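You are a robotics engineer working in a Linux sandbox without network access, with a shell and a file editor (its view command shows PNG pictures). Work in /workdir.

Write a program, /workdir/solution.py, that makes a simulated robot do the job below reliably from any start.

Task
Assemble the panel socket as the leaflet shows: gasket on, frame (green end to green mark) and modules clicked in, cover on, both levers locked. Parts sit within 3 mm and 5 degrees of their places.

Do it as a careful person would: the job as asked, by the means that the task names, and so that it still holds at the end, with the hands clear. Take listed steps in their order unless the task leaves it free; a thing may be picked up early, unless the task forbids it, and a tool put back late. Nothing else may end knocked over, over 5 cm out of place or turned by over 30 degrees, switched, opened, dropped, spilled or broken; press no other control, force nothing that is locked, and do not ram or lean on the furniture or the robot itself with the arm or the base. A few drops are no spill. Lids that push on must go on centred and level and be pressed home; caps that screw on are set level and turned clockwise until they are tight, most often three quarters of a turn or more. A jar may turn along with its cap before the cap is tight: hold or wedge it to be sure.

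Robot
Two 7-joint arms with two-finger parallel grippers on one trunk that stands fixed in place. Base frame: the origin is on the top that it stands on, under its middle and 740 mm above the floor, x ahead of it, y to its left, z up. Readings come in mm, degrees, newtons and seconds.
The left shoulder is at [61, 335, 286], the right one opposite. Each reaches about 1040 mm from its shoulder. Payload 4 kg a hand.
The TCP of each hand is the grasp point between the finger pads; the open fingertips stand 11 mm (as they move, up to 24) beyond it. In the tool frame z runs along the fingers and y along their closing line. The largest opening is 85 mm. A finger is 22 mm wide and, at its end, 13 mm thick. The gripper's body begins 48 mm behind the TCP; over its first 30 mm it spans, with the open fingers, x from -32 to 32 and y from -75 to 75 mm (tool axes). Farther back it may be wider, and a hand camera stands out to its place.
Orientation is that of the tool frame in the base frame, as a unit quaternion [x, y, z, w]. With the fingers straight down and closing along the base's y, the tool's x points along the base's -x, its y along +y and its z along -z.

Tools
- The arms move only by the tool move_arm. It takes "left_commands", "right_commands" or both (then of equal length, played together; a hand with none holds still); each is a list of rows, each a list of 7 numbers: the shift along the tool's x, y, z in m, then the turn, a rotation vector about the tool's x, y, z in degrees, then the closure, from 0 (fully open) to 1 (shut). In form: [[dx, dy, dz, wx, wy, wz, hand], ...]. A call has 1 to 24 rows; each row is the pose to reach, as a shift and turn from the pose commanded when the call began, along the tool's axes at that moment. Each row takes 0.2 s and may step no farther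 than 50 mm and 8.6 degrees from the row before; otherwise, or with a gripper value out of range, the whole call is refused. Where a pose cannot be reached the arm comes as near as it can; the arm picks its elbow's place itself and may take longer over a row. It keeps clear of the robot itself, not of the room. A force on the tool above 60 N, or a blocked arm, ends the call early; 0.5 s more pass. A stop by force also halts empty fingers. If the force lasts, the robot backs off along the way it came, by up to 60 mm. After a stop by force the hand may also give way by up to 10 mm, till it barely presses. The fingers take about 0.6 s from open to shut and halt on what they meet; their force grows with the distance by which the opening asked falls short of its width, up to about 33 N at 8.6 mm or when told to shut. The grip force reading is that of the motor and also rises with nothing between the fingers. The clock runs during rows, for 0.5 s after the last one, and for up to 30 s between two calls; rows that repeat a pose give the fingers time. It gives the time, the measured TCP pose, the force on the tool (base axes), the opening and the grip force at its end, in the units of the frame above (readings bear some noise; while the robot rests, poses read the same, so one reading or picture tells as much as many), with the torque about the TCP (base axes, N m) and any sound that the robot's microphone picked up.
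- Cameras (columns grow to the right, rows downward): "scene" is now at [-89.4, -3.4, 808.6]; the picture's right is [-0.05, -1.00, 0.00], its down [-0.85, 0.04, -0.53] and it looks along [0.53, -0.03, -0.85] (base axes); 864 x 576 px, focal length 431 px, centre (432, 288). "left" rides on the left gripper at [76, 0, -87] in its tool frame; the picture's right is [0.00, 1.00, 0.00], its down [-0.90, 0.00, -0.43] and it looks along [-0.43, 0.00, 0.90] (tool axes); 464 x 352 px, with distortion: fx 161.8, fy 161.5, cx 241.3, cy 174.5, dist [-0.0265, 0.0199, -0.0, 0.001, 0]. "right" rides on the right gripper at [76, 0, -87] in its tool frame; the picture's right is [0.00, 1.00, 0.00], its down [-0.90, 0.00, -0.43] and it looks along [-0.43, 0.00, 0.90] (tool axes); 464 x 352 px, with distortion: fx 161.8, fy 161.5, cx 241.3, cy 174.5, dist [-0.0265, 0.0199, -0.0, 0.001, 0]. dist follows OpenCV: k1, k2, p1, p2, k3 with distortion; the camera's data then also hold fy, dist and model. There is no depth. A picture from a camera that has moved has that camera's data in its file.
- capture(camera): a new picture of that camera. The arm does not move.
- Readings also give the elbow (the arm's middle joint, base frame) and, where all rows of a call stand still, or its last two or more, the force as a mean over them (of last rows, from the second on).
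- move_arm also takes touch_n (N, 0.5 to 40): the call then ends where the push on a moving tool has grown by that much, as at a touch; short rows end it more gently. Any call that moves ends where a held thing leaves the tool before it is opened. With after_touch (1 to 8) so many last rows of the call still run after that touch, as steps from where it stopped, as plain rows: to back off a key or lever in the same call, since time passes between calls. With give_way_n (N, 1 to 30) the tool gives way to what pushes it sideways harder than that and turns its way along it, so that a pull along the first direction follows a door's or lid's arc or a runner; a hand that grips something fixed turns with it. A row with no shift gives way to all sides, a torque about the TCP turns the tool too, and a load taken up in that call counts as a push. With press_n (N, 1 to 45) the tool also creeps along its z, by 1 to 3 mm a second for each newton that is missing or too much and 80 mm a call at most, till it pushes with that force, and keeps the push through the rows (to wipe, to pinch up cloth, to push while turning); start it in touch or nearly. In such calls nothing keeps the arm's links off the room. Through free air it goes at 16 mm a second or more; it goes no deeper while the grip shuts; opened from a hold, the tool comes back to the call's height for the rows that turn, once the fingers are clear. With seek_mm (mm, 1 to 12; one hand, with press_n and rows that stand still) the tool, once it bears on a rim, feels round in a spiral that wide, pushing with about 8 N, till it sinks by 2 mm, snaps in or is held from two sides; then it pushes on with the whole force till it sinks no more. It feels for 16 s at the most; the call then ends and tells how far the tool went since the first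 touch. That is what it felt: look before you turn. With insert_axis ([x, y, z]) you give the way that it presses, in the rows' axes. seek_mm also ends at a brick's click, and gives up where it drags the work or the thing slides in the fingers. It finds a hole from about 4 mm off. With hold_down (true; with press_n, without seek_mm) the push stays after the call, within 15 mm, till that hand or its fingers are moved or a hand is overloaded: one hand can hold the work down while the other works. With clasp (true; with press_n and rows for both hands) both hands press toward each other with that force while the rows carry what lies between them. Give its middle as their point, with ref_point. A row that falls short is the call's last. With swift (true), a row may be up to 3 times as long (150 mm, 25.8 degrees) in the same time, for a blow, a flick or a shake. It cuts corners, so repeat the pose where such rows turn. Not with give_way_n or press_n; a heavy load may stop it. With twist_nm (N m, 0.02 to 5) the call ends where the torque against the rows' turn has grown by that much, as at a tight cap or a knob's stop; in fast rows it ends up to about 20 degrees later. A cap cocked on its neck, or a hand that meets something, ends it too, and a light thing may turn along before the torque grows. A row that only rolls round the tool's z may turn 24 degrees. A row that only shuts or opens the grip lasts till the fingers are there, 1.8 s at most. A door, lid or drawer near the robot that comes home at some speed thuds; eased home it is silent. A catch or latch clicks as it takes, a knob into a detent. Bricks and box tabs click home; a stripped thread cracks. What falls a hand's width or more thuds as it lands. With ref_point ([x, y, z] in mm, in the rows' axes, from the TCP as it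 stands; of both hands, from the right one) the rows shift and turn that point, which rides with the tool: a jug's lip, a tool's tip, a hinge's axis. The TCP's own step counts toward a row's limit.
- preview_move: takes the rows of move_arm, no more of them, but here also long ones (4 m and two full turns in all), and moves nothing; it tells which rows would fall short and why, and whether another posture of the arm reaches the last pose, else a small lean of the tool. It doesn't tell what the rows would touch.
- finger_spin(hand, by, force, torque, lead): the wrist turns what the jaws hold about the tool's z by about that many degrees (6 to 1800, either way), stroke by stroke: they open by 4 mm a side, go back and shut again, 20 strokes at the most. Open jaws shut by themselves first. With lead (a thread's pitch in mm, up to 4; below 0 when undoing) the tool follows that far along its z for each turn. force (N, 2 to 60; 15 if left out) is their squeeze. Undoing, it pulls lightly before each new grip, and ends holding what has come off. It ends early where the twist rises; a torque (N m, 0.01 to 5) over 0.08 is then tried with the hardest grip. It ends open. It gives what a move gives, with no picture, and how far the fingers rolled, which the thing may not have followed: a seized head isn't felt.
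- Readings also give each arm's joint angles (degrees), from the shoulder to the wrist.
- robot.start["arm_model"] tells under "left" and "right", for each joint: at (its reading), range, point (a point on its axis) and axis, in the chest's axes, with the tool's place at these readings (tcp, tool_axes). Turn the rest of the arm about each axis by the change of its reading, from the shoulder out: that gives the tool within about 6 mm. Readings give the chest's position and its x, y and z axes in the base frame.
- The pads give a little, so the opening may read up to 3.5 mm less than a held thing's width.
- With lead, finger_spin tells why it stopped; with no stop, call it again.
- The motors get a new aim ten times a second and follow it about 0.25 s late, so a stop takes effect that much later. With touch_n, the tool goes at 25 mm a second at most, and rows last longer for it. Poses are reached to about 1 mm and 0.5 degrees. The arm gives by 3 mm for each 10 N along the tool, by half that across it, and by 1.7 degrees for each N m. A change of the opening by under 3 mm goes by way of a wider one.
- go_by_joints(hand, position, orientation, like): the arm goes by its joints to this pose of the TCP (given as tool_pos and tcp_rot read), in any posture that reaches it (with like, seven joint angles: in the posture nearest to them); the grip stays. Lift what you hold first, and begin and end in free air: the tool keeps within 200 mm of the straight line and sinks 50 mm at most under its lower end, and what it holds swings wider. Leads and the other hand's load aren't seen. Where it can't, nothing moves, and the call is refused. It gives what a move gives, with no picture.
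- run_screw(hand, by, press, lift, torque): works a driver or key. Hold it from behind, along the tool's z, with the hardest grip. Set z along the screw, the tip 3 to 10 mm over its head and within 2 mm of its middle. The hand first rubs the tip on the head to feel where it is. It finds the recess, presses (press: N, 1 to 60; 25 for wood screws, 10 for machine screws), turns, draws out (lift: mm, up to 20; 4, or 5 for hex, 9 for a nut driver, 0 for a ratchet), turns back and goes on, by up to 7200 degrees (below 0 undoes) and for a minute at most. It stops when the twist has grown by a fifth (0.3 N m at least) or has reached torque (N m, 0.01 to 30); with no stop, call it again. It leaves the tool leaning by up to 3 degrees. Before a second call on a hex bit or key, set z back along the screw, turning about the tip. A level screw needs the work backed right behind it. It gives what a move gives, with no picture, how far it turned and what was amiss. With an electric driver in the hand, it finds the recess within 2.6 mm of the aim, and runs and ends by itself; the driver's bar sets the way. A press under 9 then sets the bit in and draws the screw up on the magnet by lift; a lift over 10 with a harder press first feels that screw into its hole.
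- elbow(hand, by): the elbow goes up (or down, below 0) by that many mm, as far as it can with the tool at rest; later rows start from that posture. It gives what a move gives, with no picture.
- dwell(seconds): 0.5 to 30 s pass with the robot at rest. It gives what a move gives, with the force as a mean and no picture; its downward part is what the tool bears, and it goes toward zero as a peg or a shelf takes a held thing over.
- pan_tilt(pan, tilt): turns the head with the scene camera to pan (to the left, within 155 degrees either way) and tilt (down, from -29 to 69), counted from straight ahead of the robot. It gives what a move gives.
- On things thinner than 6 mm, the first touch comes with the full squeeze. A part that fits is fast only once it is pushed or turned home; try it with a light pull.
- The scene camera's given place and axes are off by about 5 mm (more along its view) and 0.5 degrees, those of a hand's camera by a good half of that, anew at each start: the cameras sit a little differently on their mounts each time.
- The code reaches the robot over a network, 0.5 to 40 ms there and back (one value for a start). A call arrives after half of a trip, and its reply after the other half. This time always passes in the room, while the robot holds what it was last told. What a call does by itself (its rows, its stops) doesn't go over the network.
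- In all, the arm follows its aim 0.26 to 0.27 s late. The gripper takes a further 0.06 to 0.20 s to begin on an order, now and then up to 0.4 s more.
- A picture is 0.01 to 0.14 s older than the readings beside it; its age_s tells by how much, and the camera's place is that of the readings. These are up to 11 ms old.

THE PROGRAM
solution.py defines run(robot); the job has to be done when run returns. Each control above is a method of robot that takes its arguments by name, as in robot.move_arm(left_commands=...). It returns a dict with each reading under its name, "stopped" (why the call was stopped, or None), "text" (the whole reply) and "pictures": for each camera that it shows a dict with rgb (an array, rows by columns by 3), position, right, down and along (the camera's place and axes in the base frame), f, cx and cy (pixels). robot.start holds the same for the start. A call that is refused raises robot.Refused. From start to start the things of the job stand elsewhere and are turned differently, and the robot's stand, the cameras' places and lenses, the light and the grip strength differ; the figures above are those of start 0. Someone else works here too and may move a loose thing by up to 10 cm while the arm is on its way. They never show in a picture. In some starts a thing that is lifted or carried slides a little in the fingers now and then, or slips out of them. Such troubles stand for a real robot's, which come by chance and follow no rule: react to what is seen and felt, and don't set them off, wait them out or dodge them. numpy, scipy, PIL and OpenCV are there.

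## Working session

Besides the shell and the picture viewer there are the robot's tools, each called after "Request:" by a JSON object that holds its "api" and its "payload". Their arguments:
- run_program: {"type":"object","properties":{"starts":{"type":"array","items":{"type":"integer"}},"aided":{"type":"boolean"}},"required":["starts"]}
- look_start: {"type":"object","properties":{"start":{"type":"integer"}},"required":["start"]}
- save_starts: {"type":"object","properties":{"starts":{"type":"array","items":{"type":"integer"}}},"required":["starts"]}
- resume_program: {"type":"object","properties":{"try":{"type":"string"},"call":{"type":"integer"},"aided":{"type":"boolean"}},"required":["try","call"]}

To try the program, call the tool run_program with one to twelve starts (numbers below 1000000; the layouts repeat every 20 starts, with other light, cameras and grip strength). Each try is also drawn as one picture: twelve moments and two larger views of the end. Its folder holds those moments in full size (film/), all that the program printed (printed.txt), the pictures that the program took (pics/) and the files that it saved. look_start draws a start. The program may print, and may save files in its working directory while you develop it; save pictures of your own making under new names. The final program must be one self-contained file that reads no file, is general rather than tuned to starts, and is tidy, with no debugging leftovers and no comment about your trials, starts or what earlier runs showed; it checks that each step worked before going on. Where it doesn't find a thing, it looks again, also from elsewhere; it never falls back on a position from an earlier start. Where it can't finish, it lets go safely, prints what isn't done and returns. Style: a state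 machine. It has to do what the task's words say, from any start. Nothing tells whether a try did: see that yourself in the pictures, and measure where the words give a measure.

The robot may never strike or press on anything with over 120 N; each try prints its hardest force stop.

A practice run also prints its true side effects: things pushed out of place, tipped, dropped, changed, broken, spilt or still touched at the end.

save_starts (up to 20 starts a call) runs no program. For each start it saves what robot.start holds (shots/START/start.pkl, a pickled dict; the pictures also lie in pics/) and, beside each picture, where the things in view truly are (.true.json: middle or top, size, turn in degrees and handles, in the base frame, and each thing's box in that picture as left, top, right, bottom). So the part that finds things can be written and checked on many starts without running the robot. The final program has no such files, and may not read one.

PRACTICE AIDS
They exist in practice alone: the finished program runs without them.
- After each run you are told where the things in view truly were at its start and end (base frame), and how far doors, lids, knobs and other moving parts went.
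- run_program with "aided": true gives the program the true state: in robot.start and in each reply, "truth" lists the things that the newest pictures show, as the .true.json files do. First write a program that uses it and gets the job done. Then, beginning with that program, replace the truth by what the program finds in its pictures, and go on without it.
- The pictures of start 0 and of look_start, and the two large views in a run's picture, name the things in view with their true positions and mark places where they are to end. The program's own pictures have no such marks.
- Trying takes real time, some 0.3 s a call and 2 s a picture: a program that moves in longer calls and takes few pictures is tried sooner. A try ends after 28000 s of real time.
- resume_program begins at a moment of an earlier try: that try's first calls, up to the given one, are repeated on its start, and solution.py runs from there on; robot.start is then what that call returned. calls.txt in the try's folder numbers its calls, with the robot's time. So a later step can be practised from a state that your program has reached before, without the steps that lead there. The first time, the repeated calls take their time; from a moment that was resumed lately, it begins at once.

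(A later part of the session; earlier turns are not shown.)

View /workdir/dev/v.png

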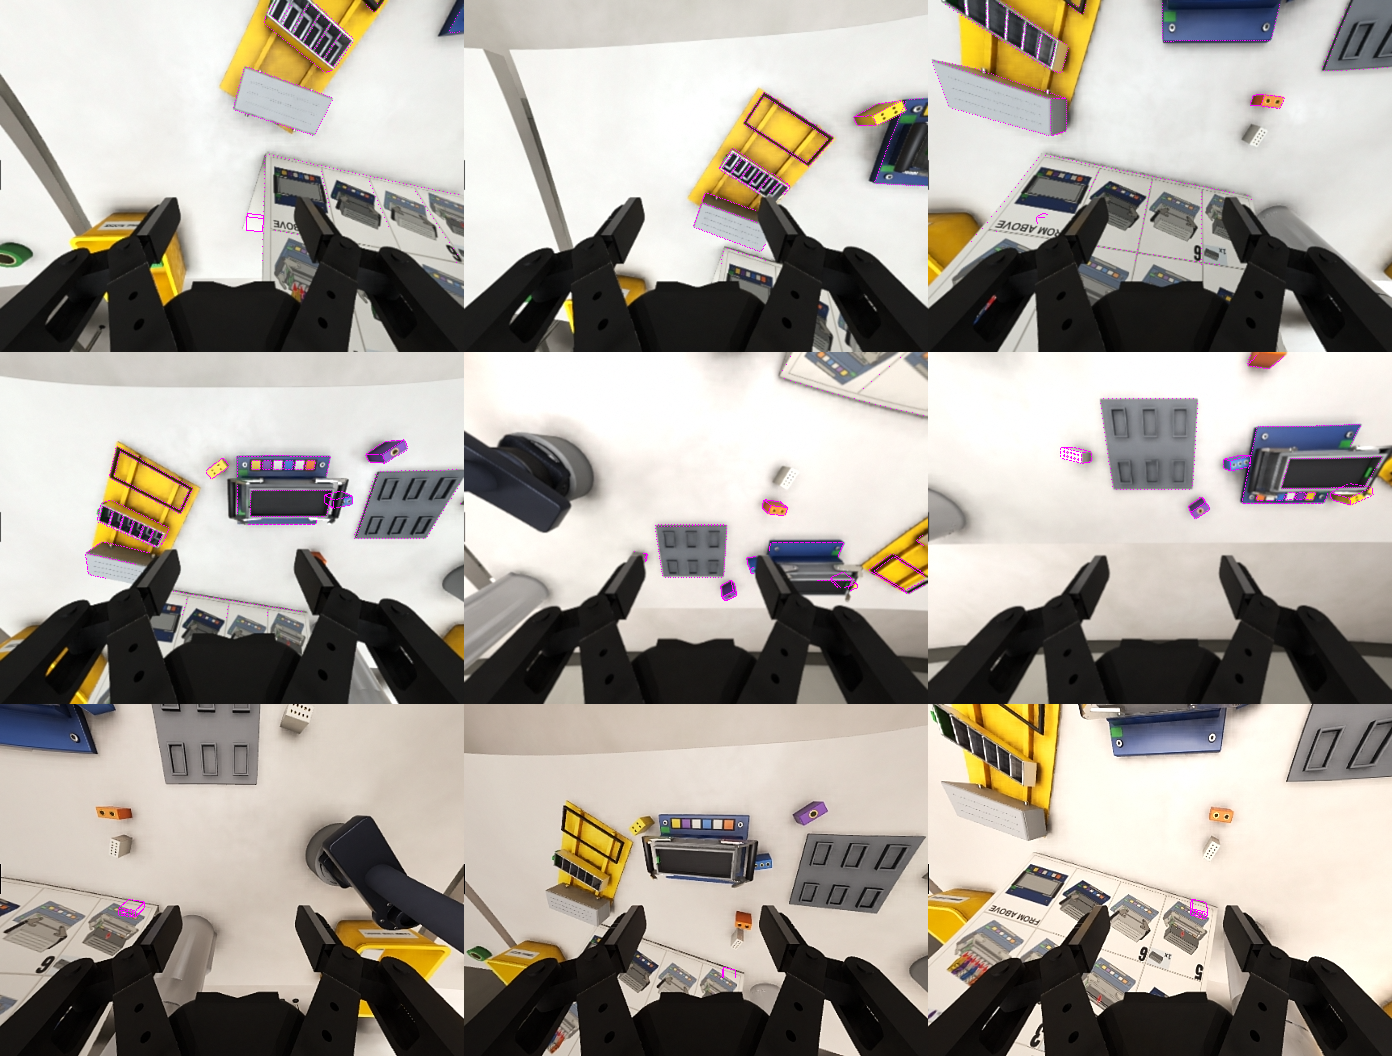

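```bash
cd /workdir; wc -l src/*.py; ls; ls runs | tail -30; cat src/0_header.py src/a_geometry.py src/b_shapes.py
```

```text
    6 src/0_header.py
  140 src/a_geometry.py
  194 src/b_shapes.py
  257 src/c_vision.py
  385 src/d_finding.py
  163 src/e_arm.py
  111 src/f_cell.py
  208 src/g_planning.py
  496 src/h_assembly.py
 1960 total
__pycache__
dev
pics
runs
shots
solution.py
src
start0
021_start2
021_start3
021_start4
021_start8
021_start9
022_start14
023_start14
024_start14
025_start22
025_start23
025_start25
025_start26
025_start27
025_start29
025_start31
025_start32
025_start34
025_start36
025_start37
025_start39
026_start23
026_start25
026_start26
026_start27
026_start29
026_start31
026_start32
026_start34
026_start37
026_start39
"""Assembles the panel socket: gasket, frame, six modules, cover, both levers.

The hand cameras find each thing by fitting its known shape to the pictures. For each part a grasp is
planned that is clear of its neighbours both where it lies and where it goes; a part that has no such
grasp is first set down on a free spot. The class Assembly at the end is the state machine.
"""
import itertools
from dataclasses import dataclass
from enum import Enum, auto
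from functools import cached_property

import cv2
import numpy as np
from scipy.spatial.transform import Rotation

# ======================================================================== geometry
# Poses are 4x4 matrices; lengths are in mm and angles in degrees.

X, Y, Z = np.eye(3)


def shift(*offset):
    pose = np.eye(4)
    pose[:3, 3] = offset[0] if len(offset) == 1 else offset
    return pose


def pose_of(position, rotation):
    pose = shift(position)
    pose[:3, :3] = rotation.as_matrix()
    return pose


def turn(rotvec):
    pose = np.eye(4)
    pose[:3, :3] = cv2.Rodrigues(np.radians(np.asarray(rotvec, float)))[0]
    return pose


def turn_about(point, rotvec):
    return shift(point) @ turn(rotvec) @ shift(-np.asarray(point, float))


def flat(x, y, z, yaw):
    return shift(x, y, z) @ turn(yaw * Z)


def inverse(pose):
    result = np.eye(4)
    result[:3, :3] = pose[:3, :3].T
    result[:3, 3] = -pose[:3, 3] @ pose[:3, :3]
    return result


def apply(pose, points):
    return np.asarray(points, float) @ pose[:3, :3].T + pose[:3, 3]


def rotvec_between(start, end):
    """The turn from one pose to another, about the base's axes."""
    return Rotation.from_matrix(end[:3, :3] @ start[:3, :3].T).as_rotvec(degrees=True)


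def angle_between(start, end):
    return float(np.linalg.norm(rotvec_between(start, end)))


def distance(start, end):
    return float(np.linalg.norm(end[:3, 3] - start[:3, 3]))


def blend(start, end, share):
    pose = turn(share * rotvec_between(start, end)) @ start
    pose[:3, 3] = (1 - share) * start[:3, 3] + share * end[:3, 3]
    return pose


def at_height(pose, height):
    return shift(0, 0, height - pose[2, 3]) @ pose


def yaw_of(pose):
    return float(np.degrees(np.arctan2(pose[1, 0], pose[0, 0])))


def tilt_of(pose):
    return float(np.degrees(np.arccos(np.clip(pose[2, 2], -1, 1))))


def unit(vector):
    return vector / (np.linalg.norm(vector, axis=-1, keepdims=True) + 1e-9)


def box(x, y, z):
    """A box as its low and high corner; a single number stands for a span centred on zero."""
    spans = [(-span / 2, span / 2) if np.isscalar(span) else sorted(span) for span in (x, y, z)]
    return np.array(spans, float).T


def corners(solid):
    return np.array(list(itertools.product(*solid.T)))


def crosses(solids, starts, end):
    """Which of the lines from the starts to the end pass through one of the boxes."""
    ray = (end - starts)[:, None]
    ray[np.abs(ray) < 1e-6] = 1e-6
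    low, high = ((solids[:, side] - starts[:, None]) / ray for side in (0, 1))
    enter, leave = np.minimum(low, high).max(axis=2), np.maximum(low, high).min(axis=2)
    return ((enter < leave) & (leave > 0) & (enter < 1)).any(axis=1)


@dataclass(eq=False)
class Body:
    """Boxes that stand at a common pose."""
    solids: np.ndarray
    pose: np.ndarray

    def extent(self, axes):
        """The middle and the half length of each box along each of the axes."""
        middle = apply(self.pose, self.solids.mean(axis=1)) @ axes.T
        return middle, (self.solids[:, 1] - self.solids[:, 0]) / 2 @ np.abs(axes @ self.pose[:3, :3]).T

    def lowest(self):
        middle, half = self.extent(Z[None])
        return float((middle - half).min())

    def highest(self):
        middle, half = self.extent(Z[None])
        return float((middle + half).max())

    def gap(self, other):
        """The width of the gap between two bodies, by separating axes; below zero where they overlap."""
        mine, theirs = self.pose[:3, :3].T, other.pose[:3, :3].T
        axes = np.vstack([mine, theirs, unit(np.cross(mine[:, None], theirs).reshape(-1, 3) + 1e-4 * Z)])
        (middle, half), (other_middle, other_half) = self.extent(axes), other.extent(axes)
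        return float((np.abs(middle[:, None] - other_middle) - half[:, None] - other_half).max(axis=2).min())

    def hides(self, points, eye, margin):
        """Which points the body, grown by the margin, hides from the eye."""
        back = inverse(self.pose)
        points, eye, solids = apply(back, points), apply(back, eye), self.solids + [[-margin], [margin]]
        hidden = crosses(np.array([[solids[:, 0].min(axis=0), solids[:, 1].max(axis=0)]]), points, eye)
        if len(solids) > 1 and hidden.any():
            hidden[hidden] = crosses(solids, points[hidden], eye)
        return hidden

# ======================================================================== shapes
# Each shape has its origin under its middle, with z up.

class Shape:
    """What a thing looks like: solid boxes, and points on the edges that show in a picture."""

    def __init__(self, solids, spacing):
        self.solids = self.shell = np.array(solids)  # a hollow thing's shell is less than its solids
        self.spacing = spacing
        low, high = self.solids[:, 0].min(axis=0), self.solids[:, 1].max(axis=0)
        self.middle, self.span, self.size = (low + high) / 2, high - low, max(high - low)
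        self.corners = corners(np.array([low, high]))
        self.point, self.along, self.inward = (np.zeros((0, 3)) for _ in range(3))
        self.faces = np.zeros((0, 2, 3))
        self.contrast = np.zeros(0)
        self.outline_only = np.zeros(0, bool)
        self.swatch = np.zeros((0, 3))
        self.swatch_face = np.zeros((0, 3))
        self.swatch_colour = np.zeros(0, str)

    def add_swatches(self, xs, ys, zs, face=Z, colour=""):
        """Points of a face at which the thing's own colour shows, or the one that is named."""
        points = np.array(list(itertools.product(xs, ys, zs)), float)
        self.swatch = np.vstack([self.swatch, points])
        self.swatch_face = np.vstack([self.swatch_face, [face] * len(points)])
        self.swatch_colour = np.append(self.swatch_colour, [colour] * len(points))
        return self

    def add_edge(self, start, end, faces, inward, contrast=0, outline_only=False):
        """contrast is 1 where the inward side is the brighter one, -1 where it is darker, else 0."""
        start, end = np.array(start, float), np.array(end, float)
        count = max(1, round(np.linalg.norm(end - start) / self.spacing) - 1)
        shares = np.arange(1, count + 1)[:, None] / (count + 1)
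        self.point = np.vstack([self.point, start + shares * (end - start)])
        self.along = np.vstack([self.along, [unit(end - start)] * count])
        self.inward = np.vstack([self.inward, [inward] * count])
        self.faces = np.vstack([self.faces, [faces] * count])
        self.contrast = np.append(self.contrast, [contrast] * count)
        self.outline_only = np.append(self.outline_only, [outline_only] * count)

    def add_box(self, solid, hollow=False, **style):
        """The edges of a box, or the two rims of an upright opening."""
        for axis, (a, b) in itertools.product(range(3), itertools.product((0, 1), repeat=2)):
            if hollow and axis == 2:
                continue
            i, j = [k for k in range(3) if k != axis]
            ends = solid.copy()
            ends[:, i], ends[:, j] = solid[a, i], solid[b, j]
            faces = np.array([np.eye(3)[i] * (2 * a - 1) * (-1 if hollow else 1), np.eye(3)[j] * (2 * b - 1)])
            self.add_edge(*ends, faces, -faces.sum(axis=0), **style)
        return self

    def add_rectangle(self, x, y, z, contrast=0, pose=np.eye(4)):
        """A mark on a face, or the mouth of a pocket."""
        (x0, y0, _), (x1, y1, _) = box(x, y, 0)
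        ring = apply(pose, [(x0, y0, z), (x1, y0, z), (x1, y1, z), (x0, y1, z)])
        for start, end in zip(ring, np.roll(ring, -1, axis=0)):
            up = pose[:3, 2]
            self.add_edge(start, end, [up, up], np.cross(up, unit(end - start)), contrast)
        return self


SLOT_X = (np.arange(6) - 2.5) * 17.5
MARK_Y, MARK_Z = -45.8, 12.8
SHOULDER_Z, COLLAR_Z = 62.0, 75.0
LEVER_PIVOT, OPEN_BAR, LOCKED_BAR = (40, 0, 52), (82.5, 0, 49), (72.2, 0, 80)
LEVER_WIDTH, LEVER_SWING, BAR_RADIUS = 61.0, 45.0, 5.5
MODULE_SIZE = np.array([15.0, 30.0, 34.0])
HOLE_PITCH = 4.9
FRAME_HEIGHT = 22.0
LEAFLET_COLUMN = 100.5


def walls(x, y, z, thickness):
    """Four boxes that form a ring of this outer size."""
    return ([box((end * x / 2, end * (x / 2 - thickness)), y, z) for end in (-1, 1)]
            + [box(x, (side * y / 2, side * (y / 2 - thickness)), z) for side in (-1, 1)])


def socket_shape():
    solids = [box(150, 120, (0, 11)), box(108, (-55, -37), (0, MARK_Z - 1)), box(134, 62, (0, 36)),
              box(124, 52, (0, SHOULDER_Z))]
    for end in (-1, 1):
        solids += [box((end * 55.2, end * 58), 44, (0, COLLAR_Z - 2)),
                   box(116, (end * 18.8, end * 22), (0, COLLAR_Z - 2)),
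                   box((end * 77, end * 89), 60, (43, 55))]
        for side in (-1, 1):
            solids += [box((end * 33, end * 89), (side * 26, side * 30.5), (43, 62)),
                       box((end * 58, end * 78), (side * 26, side * 33), (55, 79)),
                       box((end * 59, end * 69), (side * 42, side * 52), (0, 16))]
    shape = Shape(solids, 2.5)
    shape.add_rectangle(149.1, 119.2, 10.7, contrast=-1)
    shape.add_rectangle(109.8, 37.0, 73.2, contrast=-1)
    for x in SLOT_X:
        shape.add_rectangle((x - 7.2, x + 7.2), (MARK_Y - 7.1, MARK_Y + 7.1), MARK_Z, contrast=1)
    return shape.add_swatches(np.linspace(-65, 65, 7), (-56, 42, 53), [11])


def gasket_shape():
    shape = Shape(walls(124, 52, (0, 5), 3.6), 3)
    shape.add_box(box(124, 52, (0, 5)), contrast=-1, outline_only=True)
    shape.add_box(box(116.8, 44.8, (0, 5)), hollow=True, contrast=-1, outline_only=True)
    for face in (Z, X, Y):
        shape.add_swatches(np.linspace(-50, 50, 6), (-24.2, 24.2), [3], face)
        shape.add_swatches((-60.2, 60.2), (-14, 0, 14), [3], face)
    return shape


def frame_shape():
    body = box(108.6, 36.6, (0, FRAME_HEIGHT))
    shape = Shape([body], 3).add_box(body, outline_only=True)
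    for x in SLOT_X:
        shape.add_rectangle((x - 7.7, x + 7.7), 31, FRAME_HEIGHT - 0.3, contrast=-1)
    for side in (-1, 1):
        shape.add_swatches(SLOT_X, [side * 18.3], (5, 17), side * Y, "metal")
        shape.add_swatches((51.5, 52.5, 53.5), [side * 18.3], (15, 19), side * Y, "green")
    shape.add_swatches(SLOT_X, (-10, 10), [0], -Z, "metal").add_swatches([-54.3], (-10, 0, 10), (5, 17), -X, "metal")
    shape.add_swatches([54.3], (-13, -8, 8, 13), (15, 19), X, "green")
    return shape.add_swatches(SLOT_X, (-9, 0, 9), [FRAME_HEIGHT])


def block_shape(x, y, z, spacing, inset, ribs=0):
    solid = box(x, y, (0, z))
    shape = Shape([solid] + [box(x - 25, y - 25, (z, z + ribs))] * (ribs > 0), spacing).add_box(solid)
    for axis, side in itertools.product(range(3), (0, 1)):
        spans = list(np.linspace(solid[0] + inset, solid[1] - inset, 3).T)
        spans[axis] = [solid[side, axis]]
        shape.add_swatches(*spans, face=np.eye(3)[axis] * (2 * side - 1))
    return shape


def cover_shape():
    """A box that is open below."""
    shape = block_shape(124, 52, 38.2, 3, 7).add_rectangle(117, 45, 0, contrast=-1, pose=turn(180 * X))
    shape.shell = np.array(walls(124, 52, (0, 38), 3.5) + [box(124, 52, (36, 38))])
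    shape.swatch_colour = np.where(shape.swatch_face[:, 2] < 0, "shade", "")
    return shape


def signal_module_shape():
    """White on a white table, it shows best by the holes in its top."""
    shape = block_shape(*MODULE_SIZE, 2, 2.2)
    for x, y in itertools.product((-3, 3), HOLE_PITCH * np.arange(-2, 3)):
        shape.add_rectangle((x - 1.1, x + 1.1), (y - 1.1, y + 1.1), MODULE_SIZE[2], contrast=-1)
    return shape


def board_shape():
    shape = Shape([box(144, 230, (0, 4)), box((-40, -32), 230, (0, 14)), box((32, 40), 230, (0, 14))], 6)
    return shape.add_rectangle(144, 230, 3).add_swatches((-60, -20, 20, 60), np.linspace(-103, 103, 6), [4])


def leaflet_shape():
    """In the frame of its leaning face, from the middle of its lower edge. It has eight pictures in a ruled grid."""
    shape = Shape([box(436, (-8, 305), (-60, 0)), box(436, (0, 190), (-170, 0))], 8).add_rectangle(420, (0, 297), 0)
    for x in LEAFLET_COLUMN * np.arange(-1, 2):
        shape.add_edge((x, 6, 0), (x, 268, 0), [Z, Z], X)
    for y in (137.5, 268.5):
        shape.add_edge((-201, y, 0), (201, y, 0), [Z, Z], Y)
    return shape.add_swatches(np.add.outer(LEAFLET_COLUMN * np.arange(-1.5, 2), (-22, 0, 22)).ravel(),
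                              (40, 70, 170, 200), [0])


ROBOT = Body(np.array([box(100, 100, (0, 100)), box((-130, 110), 70, (100, 170)), box((-150, 30), 90, (100, 700)),
                       box((10, 110), (280, 380), (0, 340)), box((10, 110), (-280, -380), (0, 340))]), np.eye(4))
LEAFLET = leaflet_shape()
LEAFLET_SHEET = np.array(list(itertools.product(range(-220, 221, 4), range(-8, 305, 4), [0])))
BOARD = board_shape()
STAND = block_shape(140, 130, 6, 6, 10, ribs=6)
SOCKET = socket_shape()
GASKET = gasket_shape()
FRAME = frame_shape()
COVER = cover_shape()
MODULE = block_shape(*MODULE_SIZE, 2, 2.2)
SIGNAL_MODULE = signal_module_shape()


def fingertip_reach(width):
    """How far the fingertips stand beyond the TCP at this opening."""
    return float(np.sqrt(57.5 ** 2 - (width / 2 - 5.7) ** 2) - 33.2)


def gripper_solids(width):
    """The hand in the tool frame; the two fingertips come first."""
    tip, pad = fingertip_reach(width), width / 2
    layers = [(22, 0, 13, tip - 38, tip), (27, 5, 21, tip - 45, tip - 24), (30, 2, 32, tip - 60, tip - 39)]
    solids = [box(x, (side * (pad + inner), side * (pad + outer)), (back, front))
              for x, inner, outer, back, front in layers for side in (-1, 1)]
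    solids += [box(40, (side * max(pad - 12, 0), side * (pad + 32)), (-90, tip - 50)) for side in (-1, 1)]
    solids += [box(40, 136, (-90, -50)), box(76, 90, (-140, -64)),
               box((38, 98), 36, (-125, -70)), box((0, 88), 100, (-180, -130)), box(90, 90, (-350, -140))]
    return np.array(solids)
```

```bash
cd /workdir; cat src/c_vision.py
```

```text
# ======================================================================== pictures

NOMINAL_MOUNT = shift(76.3, 0, -86.4) @ turn(-25.54 * Y) @ turn(90 * Z)

COLOURS = {  # ranges of hue, saturation and brightness
    "orange": ((12, 34), (0.45, 1), (0.55, 2)),
    "yellow": ((44, 64), (0.45, 1), (0.6, 2)),
    "green": ((95, 155), (0.35, 1), (0.2, 2)),
    "blue": ((200, 222), (0.42, 1), (0.78, 2)),
    "navy": ((210, 235), (0.35, 1), (0.25, 0.72)),
    "purple": ((252, 290), (0.28, 1), (0.45, 2)),
    "white": ((0, 360), (0, 0.16), (0.82, 2)),
    "grey": ((0, 360), (0, 0.14), (0.62, 0.9)),
    "metal": ((0, 360), (0, 0.16), (0.5, 2)),
    "slate": ((0, 360), (0, 0.2), (0.38, 0.64)),
    "shade": ((0, 360), (0, 0.25), (0.15, 0.72)),
    "black": ((0, 360), (0, 1), (0, 0.5)),
}


def ramp(values, low, high):
    return np.clip((values - low) / (high - low), 0, 1)


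def band(values, low, high, fade):
    return ramp(values, low - fade, low) * ramp(-values, -high - fade, -high)


class View:
    """A picture with its camera. A hand camera's pose follows from the tool's pose and its mount."""

    def __init__(self, picture, arm=None):
        self.rgb = picture["rgb"].astype(np.float32)
        self.focal = np.array([picture["f"], picture.get("fy", picture["f"])])
        self.centre = np.array([picture["cx"], picture["cy"]])
        self.lens = picture.get("dist", np.zeros(5))
        self.maps = {}
        self.arm = arm
        if arm:
            self.tool = arm.pose
            self.hand = Body(gripper_solids(arm.width)[:10], self.tool)
        else:
            self.hand = None
            self.placed = shift(picture["position"])
            axes = np.column_stack([picture["right"], picture["down"], picture["along"]])
            self.placed[:3, :3] = Rotation.from_matrix(axes).as_matrix()

    @property
    def camera(self):
        return self.tool @ self.arm.mount if self.arm else self.placed

    def project(self, points):
        """Pixel coordinates (column, row); what lies outside the lens's field lands far off the picture."""
        local = apply(inverse(self.camera), points)
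        depth = np.maximum(local[..., 2], 1.0)
        x, y = np.clip(local[..., 0] / depth, -3, 3), np.clip(local[..., 1] / depth, -3, 3)
        k1, k2, p1, p2, k3 = self.lens
        r2 = np.minimum(x * x + y * y, 4.0)
        scale = np.where(local[..., 2] > 1, 1 + r2 * (k1 + r2 * (k2 + r2 * k3)), 1e3)
        bent = np.stack([x * scale + 2 * p1 * x * y + p2 * (r2 + 2 * x * x),
                         y * scale + p1 * (r2 + 2 * y * y) + 2 * p2 * x * y], axis=-1)
        return bent * self.focal + self.centre - 0.5

    def inside(self, pixels, border=3):
        limit = np.array(self.rgb.shape[1::-1]) - 1 - border
        return ((pixels > border) & (pixels < limit)).all(axis=-1)

    def shows(self, points, others):
        """Which points lie in the picture with neither the hand nor another thing in front."""
        eye = self.camera[:3, 3]
        shown = self.inside(self.project(points))
        for body in [*others, *([self.hand] if self.hand else [])]:
            shown &= ~body.hides(points, eye, 0.8)
        return shown

    @cached_property
    def open(self):
        """1 where the picture shows the room, 0 on the hand and at the border."""
        mask = np.zeros(self.rgb.shape[:2], np.float32)
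        mask[2:-2, 2:-2] = 1
        for solid in self.hand.solids if self.hand else []:
            outline = np.clip(self.project(apply(self.tool, corners(solid))), -999, 999)
            cv2.fillConvexPoly(mask, cv2.convexHull(outline.astype(np.int32)), 0)
        return cv2.erode(mask, np.ones((5, 5)))

    def ignore(self, points):
        """Takes the pixels round these points out of all searches."""
        pixels = self.project(points)
        columns, rows = pixels[self.inside(pixels, 0)].round().astype(int).T
        mask = np.ones_like(self.open)
        mask[rows, columns] = 0
        self.open *= cv2.erode(mask, np.ones((7, 7)))

    @cached_property
    def tones(self):
        """Hue, saturation and brightness, with the table counted as white."""
        pixels = self.rgb[::3, ::3][self.open[::3, ::3] > 0]
        pale = pixels[np.ptp(pixels, axis=1) < 0.25 * pixels.max(axis=1)]
        table = np.median(pale[pale.sum(axis=1) >= np.percentile(pale.sum(axis=1), 40)], axis=0)
        smooth = cv2.GaussianBlur(self.rgb, (0, 0), 0.7)
        hue, saturation, brightness = cv2.split(cv2.cvtColor(smooth / table, cv2.COLOR_RGB2HSV))
        glare = 0.13 * ramp(table.min(), 236, 252) * (smooth.max(axis=2) < 252)
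        return hue, saturation, brightness * (1 - glare)

    @cached_property
    def grain(self):
        """The strength (up to 1) and the doubled angle of the edge at each pixel, as a vector."""
        smooth = cv2.GaussianBlur(self.rgb, (0, 0), 0.7)
        dx, dy = cv2.Sobel(smooth, -1, 1, 0) / 8, cv2.Sobel(smooth, -1, 0, 1) / 8
        energy = (dx * dx + dy * dy).mean(axis=2)
        level = energy + 0.3 * cv2.dilate(energy, np.ones((5, 5))) + 5
        return np.dstack([(dx * dx - dy * dy).mean(axis=2), 2 * (dx * dy).mean(axis=2)]) / level[..., None]

    @cached_property
    def busy(self):
        """How much edges of several directions meet round each pixel, from 0 to 1."""
        strength = cv2.GaussianBlur(np.linalg.norm(self.grain, axis=2), (0, 0), 6)
        mixed = strength - np.linalg.norm(cv2.GaussianBlur(self.grain, (0, 0), 6), axis=2)
        return ramp(mixed, 0.02, 0.25)

    def edge_map(self, blur):
        if blur not in self.maps:
            self.maps[blur] = cv2.GaussianBlur(self.grain, (0, 0), blur) * np.hypot(1, blur * 0.8)
        return self.maps[blur]

    def paint(self, colour):
        """How much each pixel is of the named colour, from 0 to 1."""
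        if colour not in self.maps:
            hue, saturation, brightness = self.tones
            if colour == "print":
                share = ramp(cv2.GaussianBlur(np.linalg.norm(self.grain, axis=2), (0, 0), 4), 0.1, 0.3)
            elif colour == "ink":
                share = ramp(-cv2.GaussianBlur(brightness, (0, 0), 1.5), -0.85, -0.65) * self.paint("print")
            elif colour == "barred":
                share = ramp(cv2.GaussianBlur(self.paint("black"), (0, 0), 3), 0.1, 0.35) * self.paint("print")
            else:
                hues, saturations, brightnesses = COLOURS[colour]
                share = band(hue, *hues, 8) * band(saturation, *saturations, 0.1) * band(brightness, *brightnesses, 0.1)
            self.maps[colour] = share.astype(np.float32)
        return self.maps[colour]

    def edges_of(self, shape, pose, others):
        """The edge points that show: their indices, places, pixels and inward normals in the picture."""
        eye = self.camera[:3, 3]
        facing = np.einsum("nfk,nk->nf", shape.faces, unit(apply(inverse(pose), eye) - shape.point))
        outline = (facing.max(axis=1) > 0.03) & (facing.min(axis=1) < 0.03)
        crease = (facing.min(axis=1) > 0.12) & ~shape.outline_only
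        index = np.flatnonzero(outline | crease)
        points = apply(pose, shape.point[index])
        keep = self.shows(points, others) & ~Body(shape.solids, pose).hides(points, eye, -0.6)
        index, points = index[keep], points[keep]
        pixels = self.project(points)
        run = self.project(points + shape.along[index] @ pose[:3, :3].T) - pixels
        normals = unit(run[:, ::-1] * [1, -1])
        inward = self.project(points + shape.inward[index] @ pose[:3, :3].T) - pixels
        normals *= np.where((inward * normals).sum(axis=1) < 0, -1, 1)[:, None]
        return index, points, pixels, normals

    def find_edges(self, pixels, normals, contrast, reach):
        """For each pixel, the offset along its normal of the likeliest edge nearby, and that edge's strength."""
        steps = np.arange(-reach - 1, reach + 1.01, 0.25)
        lines = pixels[:, None] + steps[:, None] * normals[:, None]
        sideways = normals[:, None, ::-1] * [1, -1]
        profile = np.mean([sample(self.rgb, lines + k * sideways) for k in (-1, 0, 1)], axis=0)
        change = profile[:, 6:] - profile[:, :-6]
        steps = steps[3:-3]
        slope = np.linalg.norm(change, axis=2)
        peak = (slope[:, 1:-1] >= slope[:, :-2]) & (slope[:, 1:-1] > slope[:, 2:])
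        peak &= change[:, 1:-1].sum(axis=2) * contrast[:, None] >= 0
        strength = np.where(peak, slope[:, 1:-1], 0)
        best = np.argmax(np.sqrt(strength) * np.exp(-(steps[1:-1] / reach) ** 2), axis=1)
        rows = np.arange(len(best))
        before, top, after = (slope[rows, best + k] for k in range(3))
        between = np.clip(0.5 * (before - after) / (before - 2 * top + after - 1e-6), -1, 1)
        return steps[best + 1] + 0.25 * between, strength[rows, best]

    def slopes(self, points, normals):
        """How many pixels each point moves along its normal for a millimetre along each base axis."""
        pixels = self.project(points)
        return np.column_stack([((self.project(points + 0.1 * axis) - pixels) * normals).sum(axis=1) * 10
                                for axis in (X, Y, Z)])


def sample(image, pixels):
    """Bilinear values of an image at a 2D array of pixel coordinates."""
    return cv2.remap(image, pixels.astype(np.float32), None, cv2.INTER_LINEAR, borderMode=cv2.BORDER_REPLICATE)


# ======================================================================== fitting shapes to pictures

FREE = np.array([20, 20, 20, 20, 20, 20.0])
LEVEL = np.array([20, 20, 0.05, 0.02, 0.02, 20])
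MOUNT_SPREAD = np.array([3, 3, 5, 0.4, 0.4, 0.4])


@dataclass
class Fit:
    pose: np.ndarray
    support: float
    enclosure: float


def fit_shape(shape, pose, views, spread=FREE, others=(), reaches=(4, 3, 2, 2, 1.5), prior=None, axes=np.eye(3),
              calibrate=None):
    """Moves the shape till its edges lie on those in the pictures.

    spread is how far (mm, degrees, in the given axes) it is expected to be from the prior pose. With
    calibrate, that arm's camera mount is fitted as well. support is the share of edge points that were
    met, and enclosure tells whether these lie on several sides of the shape.
    """
    prior = pose if prior is None else prior
    stiffness = np.zeros((12, 12))
    stiffness[:3, :3] = stiffness[3:6, 3:6] = axes.T
    stiffness[:6] /= spread[:, None]
    stiffness[6:, 6:] = np.diag(1 / MOUNT_SPREAD)
    for reach in reaches:
        middle = apply(pose, shape.middle)
        rows, offsets, strengths, sides = [], [], [], []
        for view in views:
            index, points, pixels, normals = view.edges_of(shape, pose, others)
            if len(index) == 0:
                continue
            offset, strength = view.find_edges(pixels, normals, shape.contrast[index], reach)
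            slopes = view.slopes(points, normals)
            row = np.zeros((len(index), 12))
            row[:, :3], row[:, 3:6] = slopes, np.radians(np.cross(points - middle, slopes))
            if calibrate and view.arm is calibrate:
                camera = view.camera
                row[:, 6:9] = -slopes @ camera[:3, :3]
                row[:, 9:] = -np.radians(np.cross(points - camera[:3, 3], slopes)) @ camera[:3, :3]
            rows.append(row)
            offsets.append(offset)
            strengths.append(strength)
            sides.append(unit(slopes * [1, 1, 0]))
        if not rows:
            return Fit(pose, 0.0, 0.0)
        rows, offsets = np.vstack(rows), np.concatenate(offsets)
        trust = np.clip((np.concatenate(strengths) - 4) / 12, 0, 1)
        drift = np.zeros(12)
        drift[:6] = [*(middle - apply(prior, shape.middle)), *rotvec_between(prior, pose)]
        if calibrate:
            moved = inverse(NOMINAL_MOUNT) @ calibrate.mount
            drift[6:] = [*moved[:3, 3], *rotvec_between(np.eye(4), moved)]
        step = np.zeros(12)
        for scale in (reach / 2, reach / 3, reach / 4, reach / 4):
            weights = 0.5 * trust / (1 + ((offsets - rows @ step) / scale) ** 2)
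            step = np.linalg.solve(rows.T @ (weights[:, None] * rows) + stiffness.T @ stiffness,
                                   rows.T @ (weights * offsets) - stiffness.T @ stiffness @ drift)
        pose = shift(step[:3]) @ turn_about(middle, step[3:6]) @ pose
        if calibrate:
            calibrate.mount = calibrate.mount @ shift(step[6:9]) @ turn(step[9:])
    met = trust * np.exp(-((offsets - rows @ step) / 0.9) ** 2)
    level = [axis for axis in pose[:3, :3].T if abs(axis[2]) < abs(pose[2, :3]).max()]
    on_side = np.maximum(np.vstack(sides) @ np.transpose([*level, *np.negative(level)]) - 0.4, 0)
    by_side = np.sort(met @ on_side / (on_side.sum(axis=0) + 1))
    return Fit(pose, float(met.mean()), float(min(1, by_side[1] / 0.45)))
```

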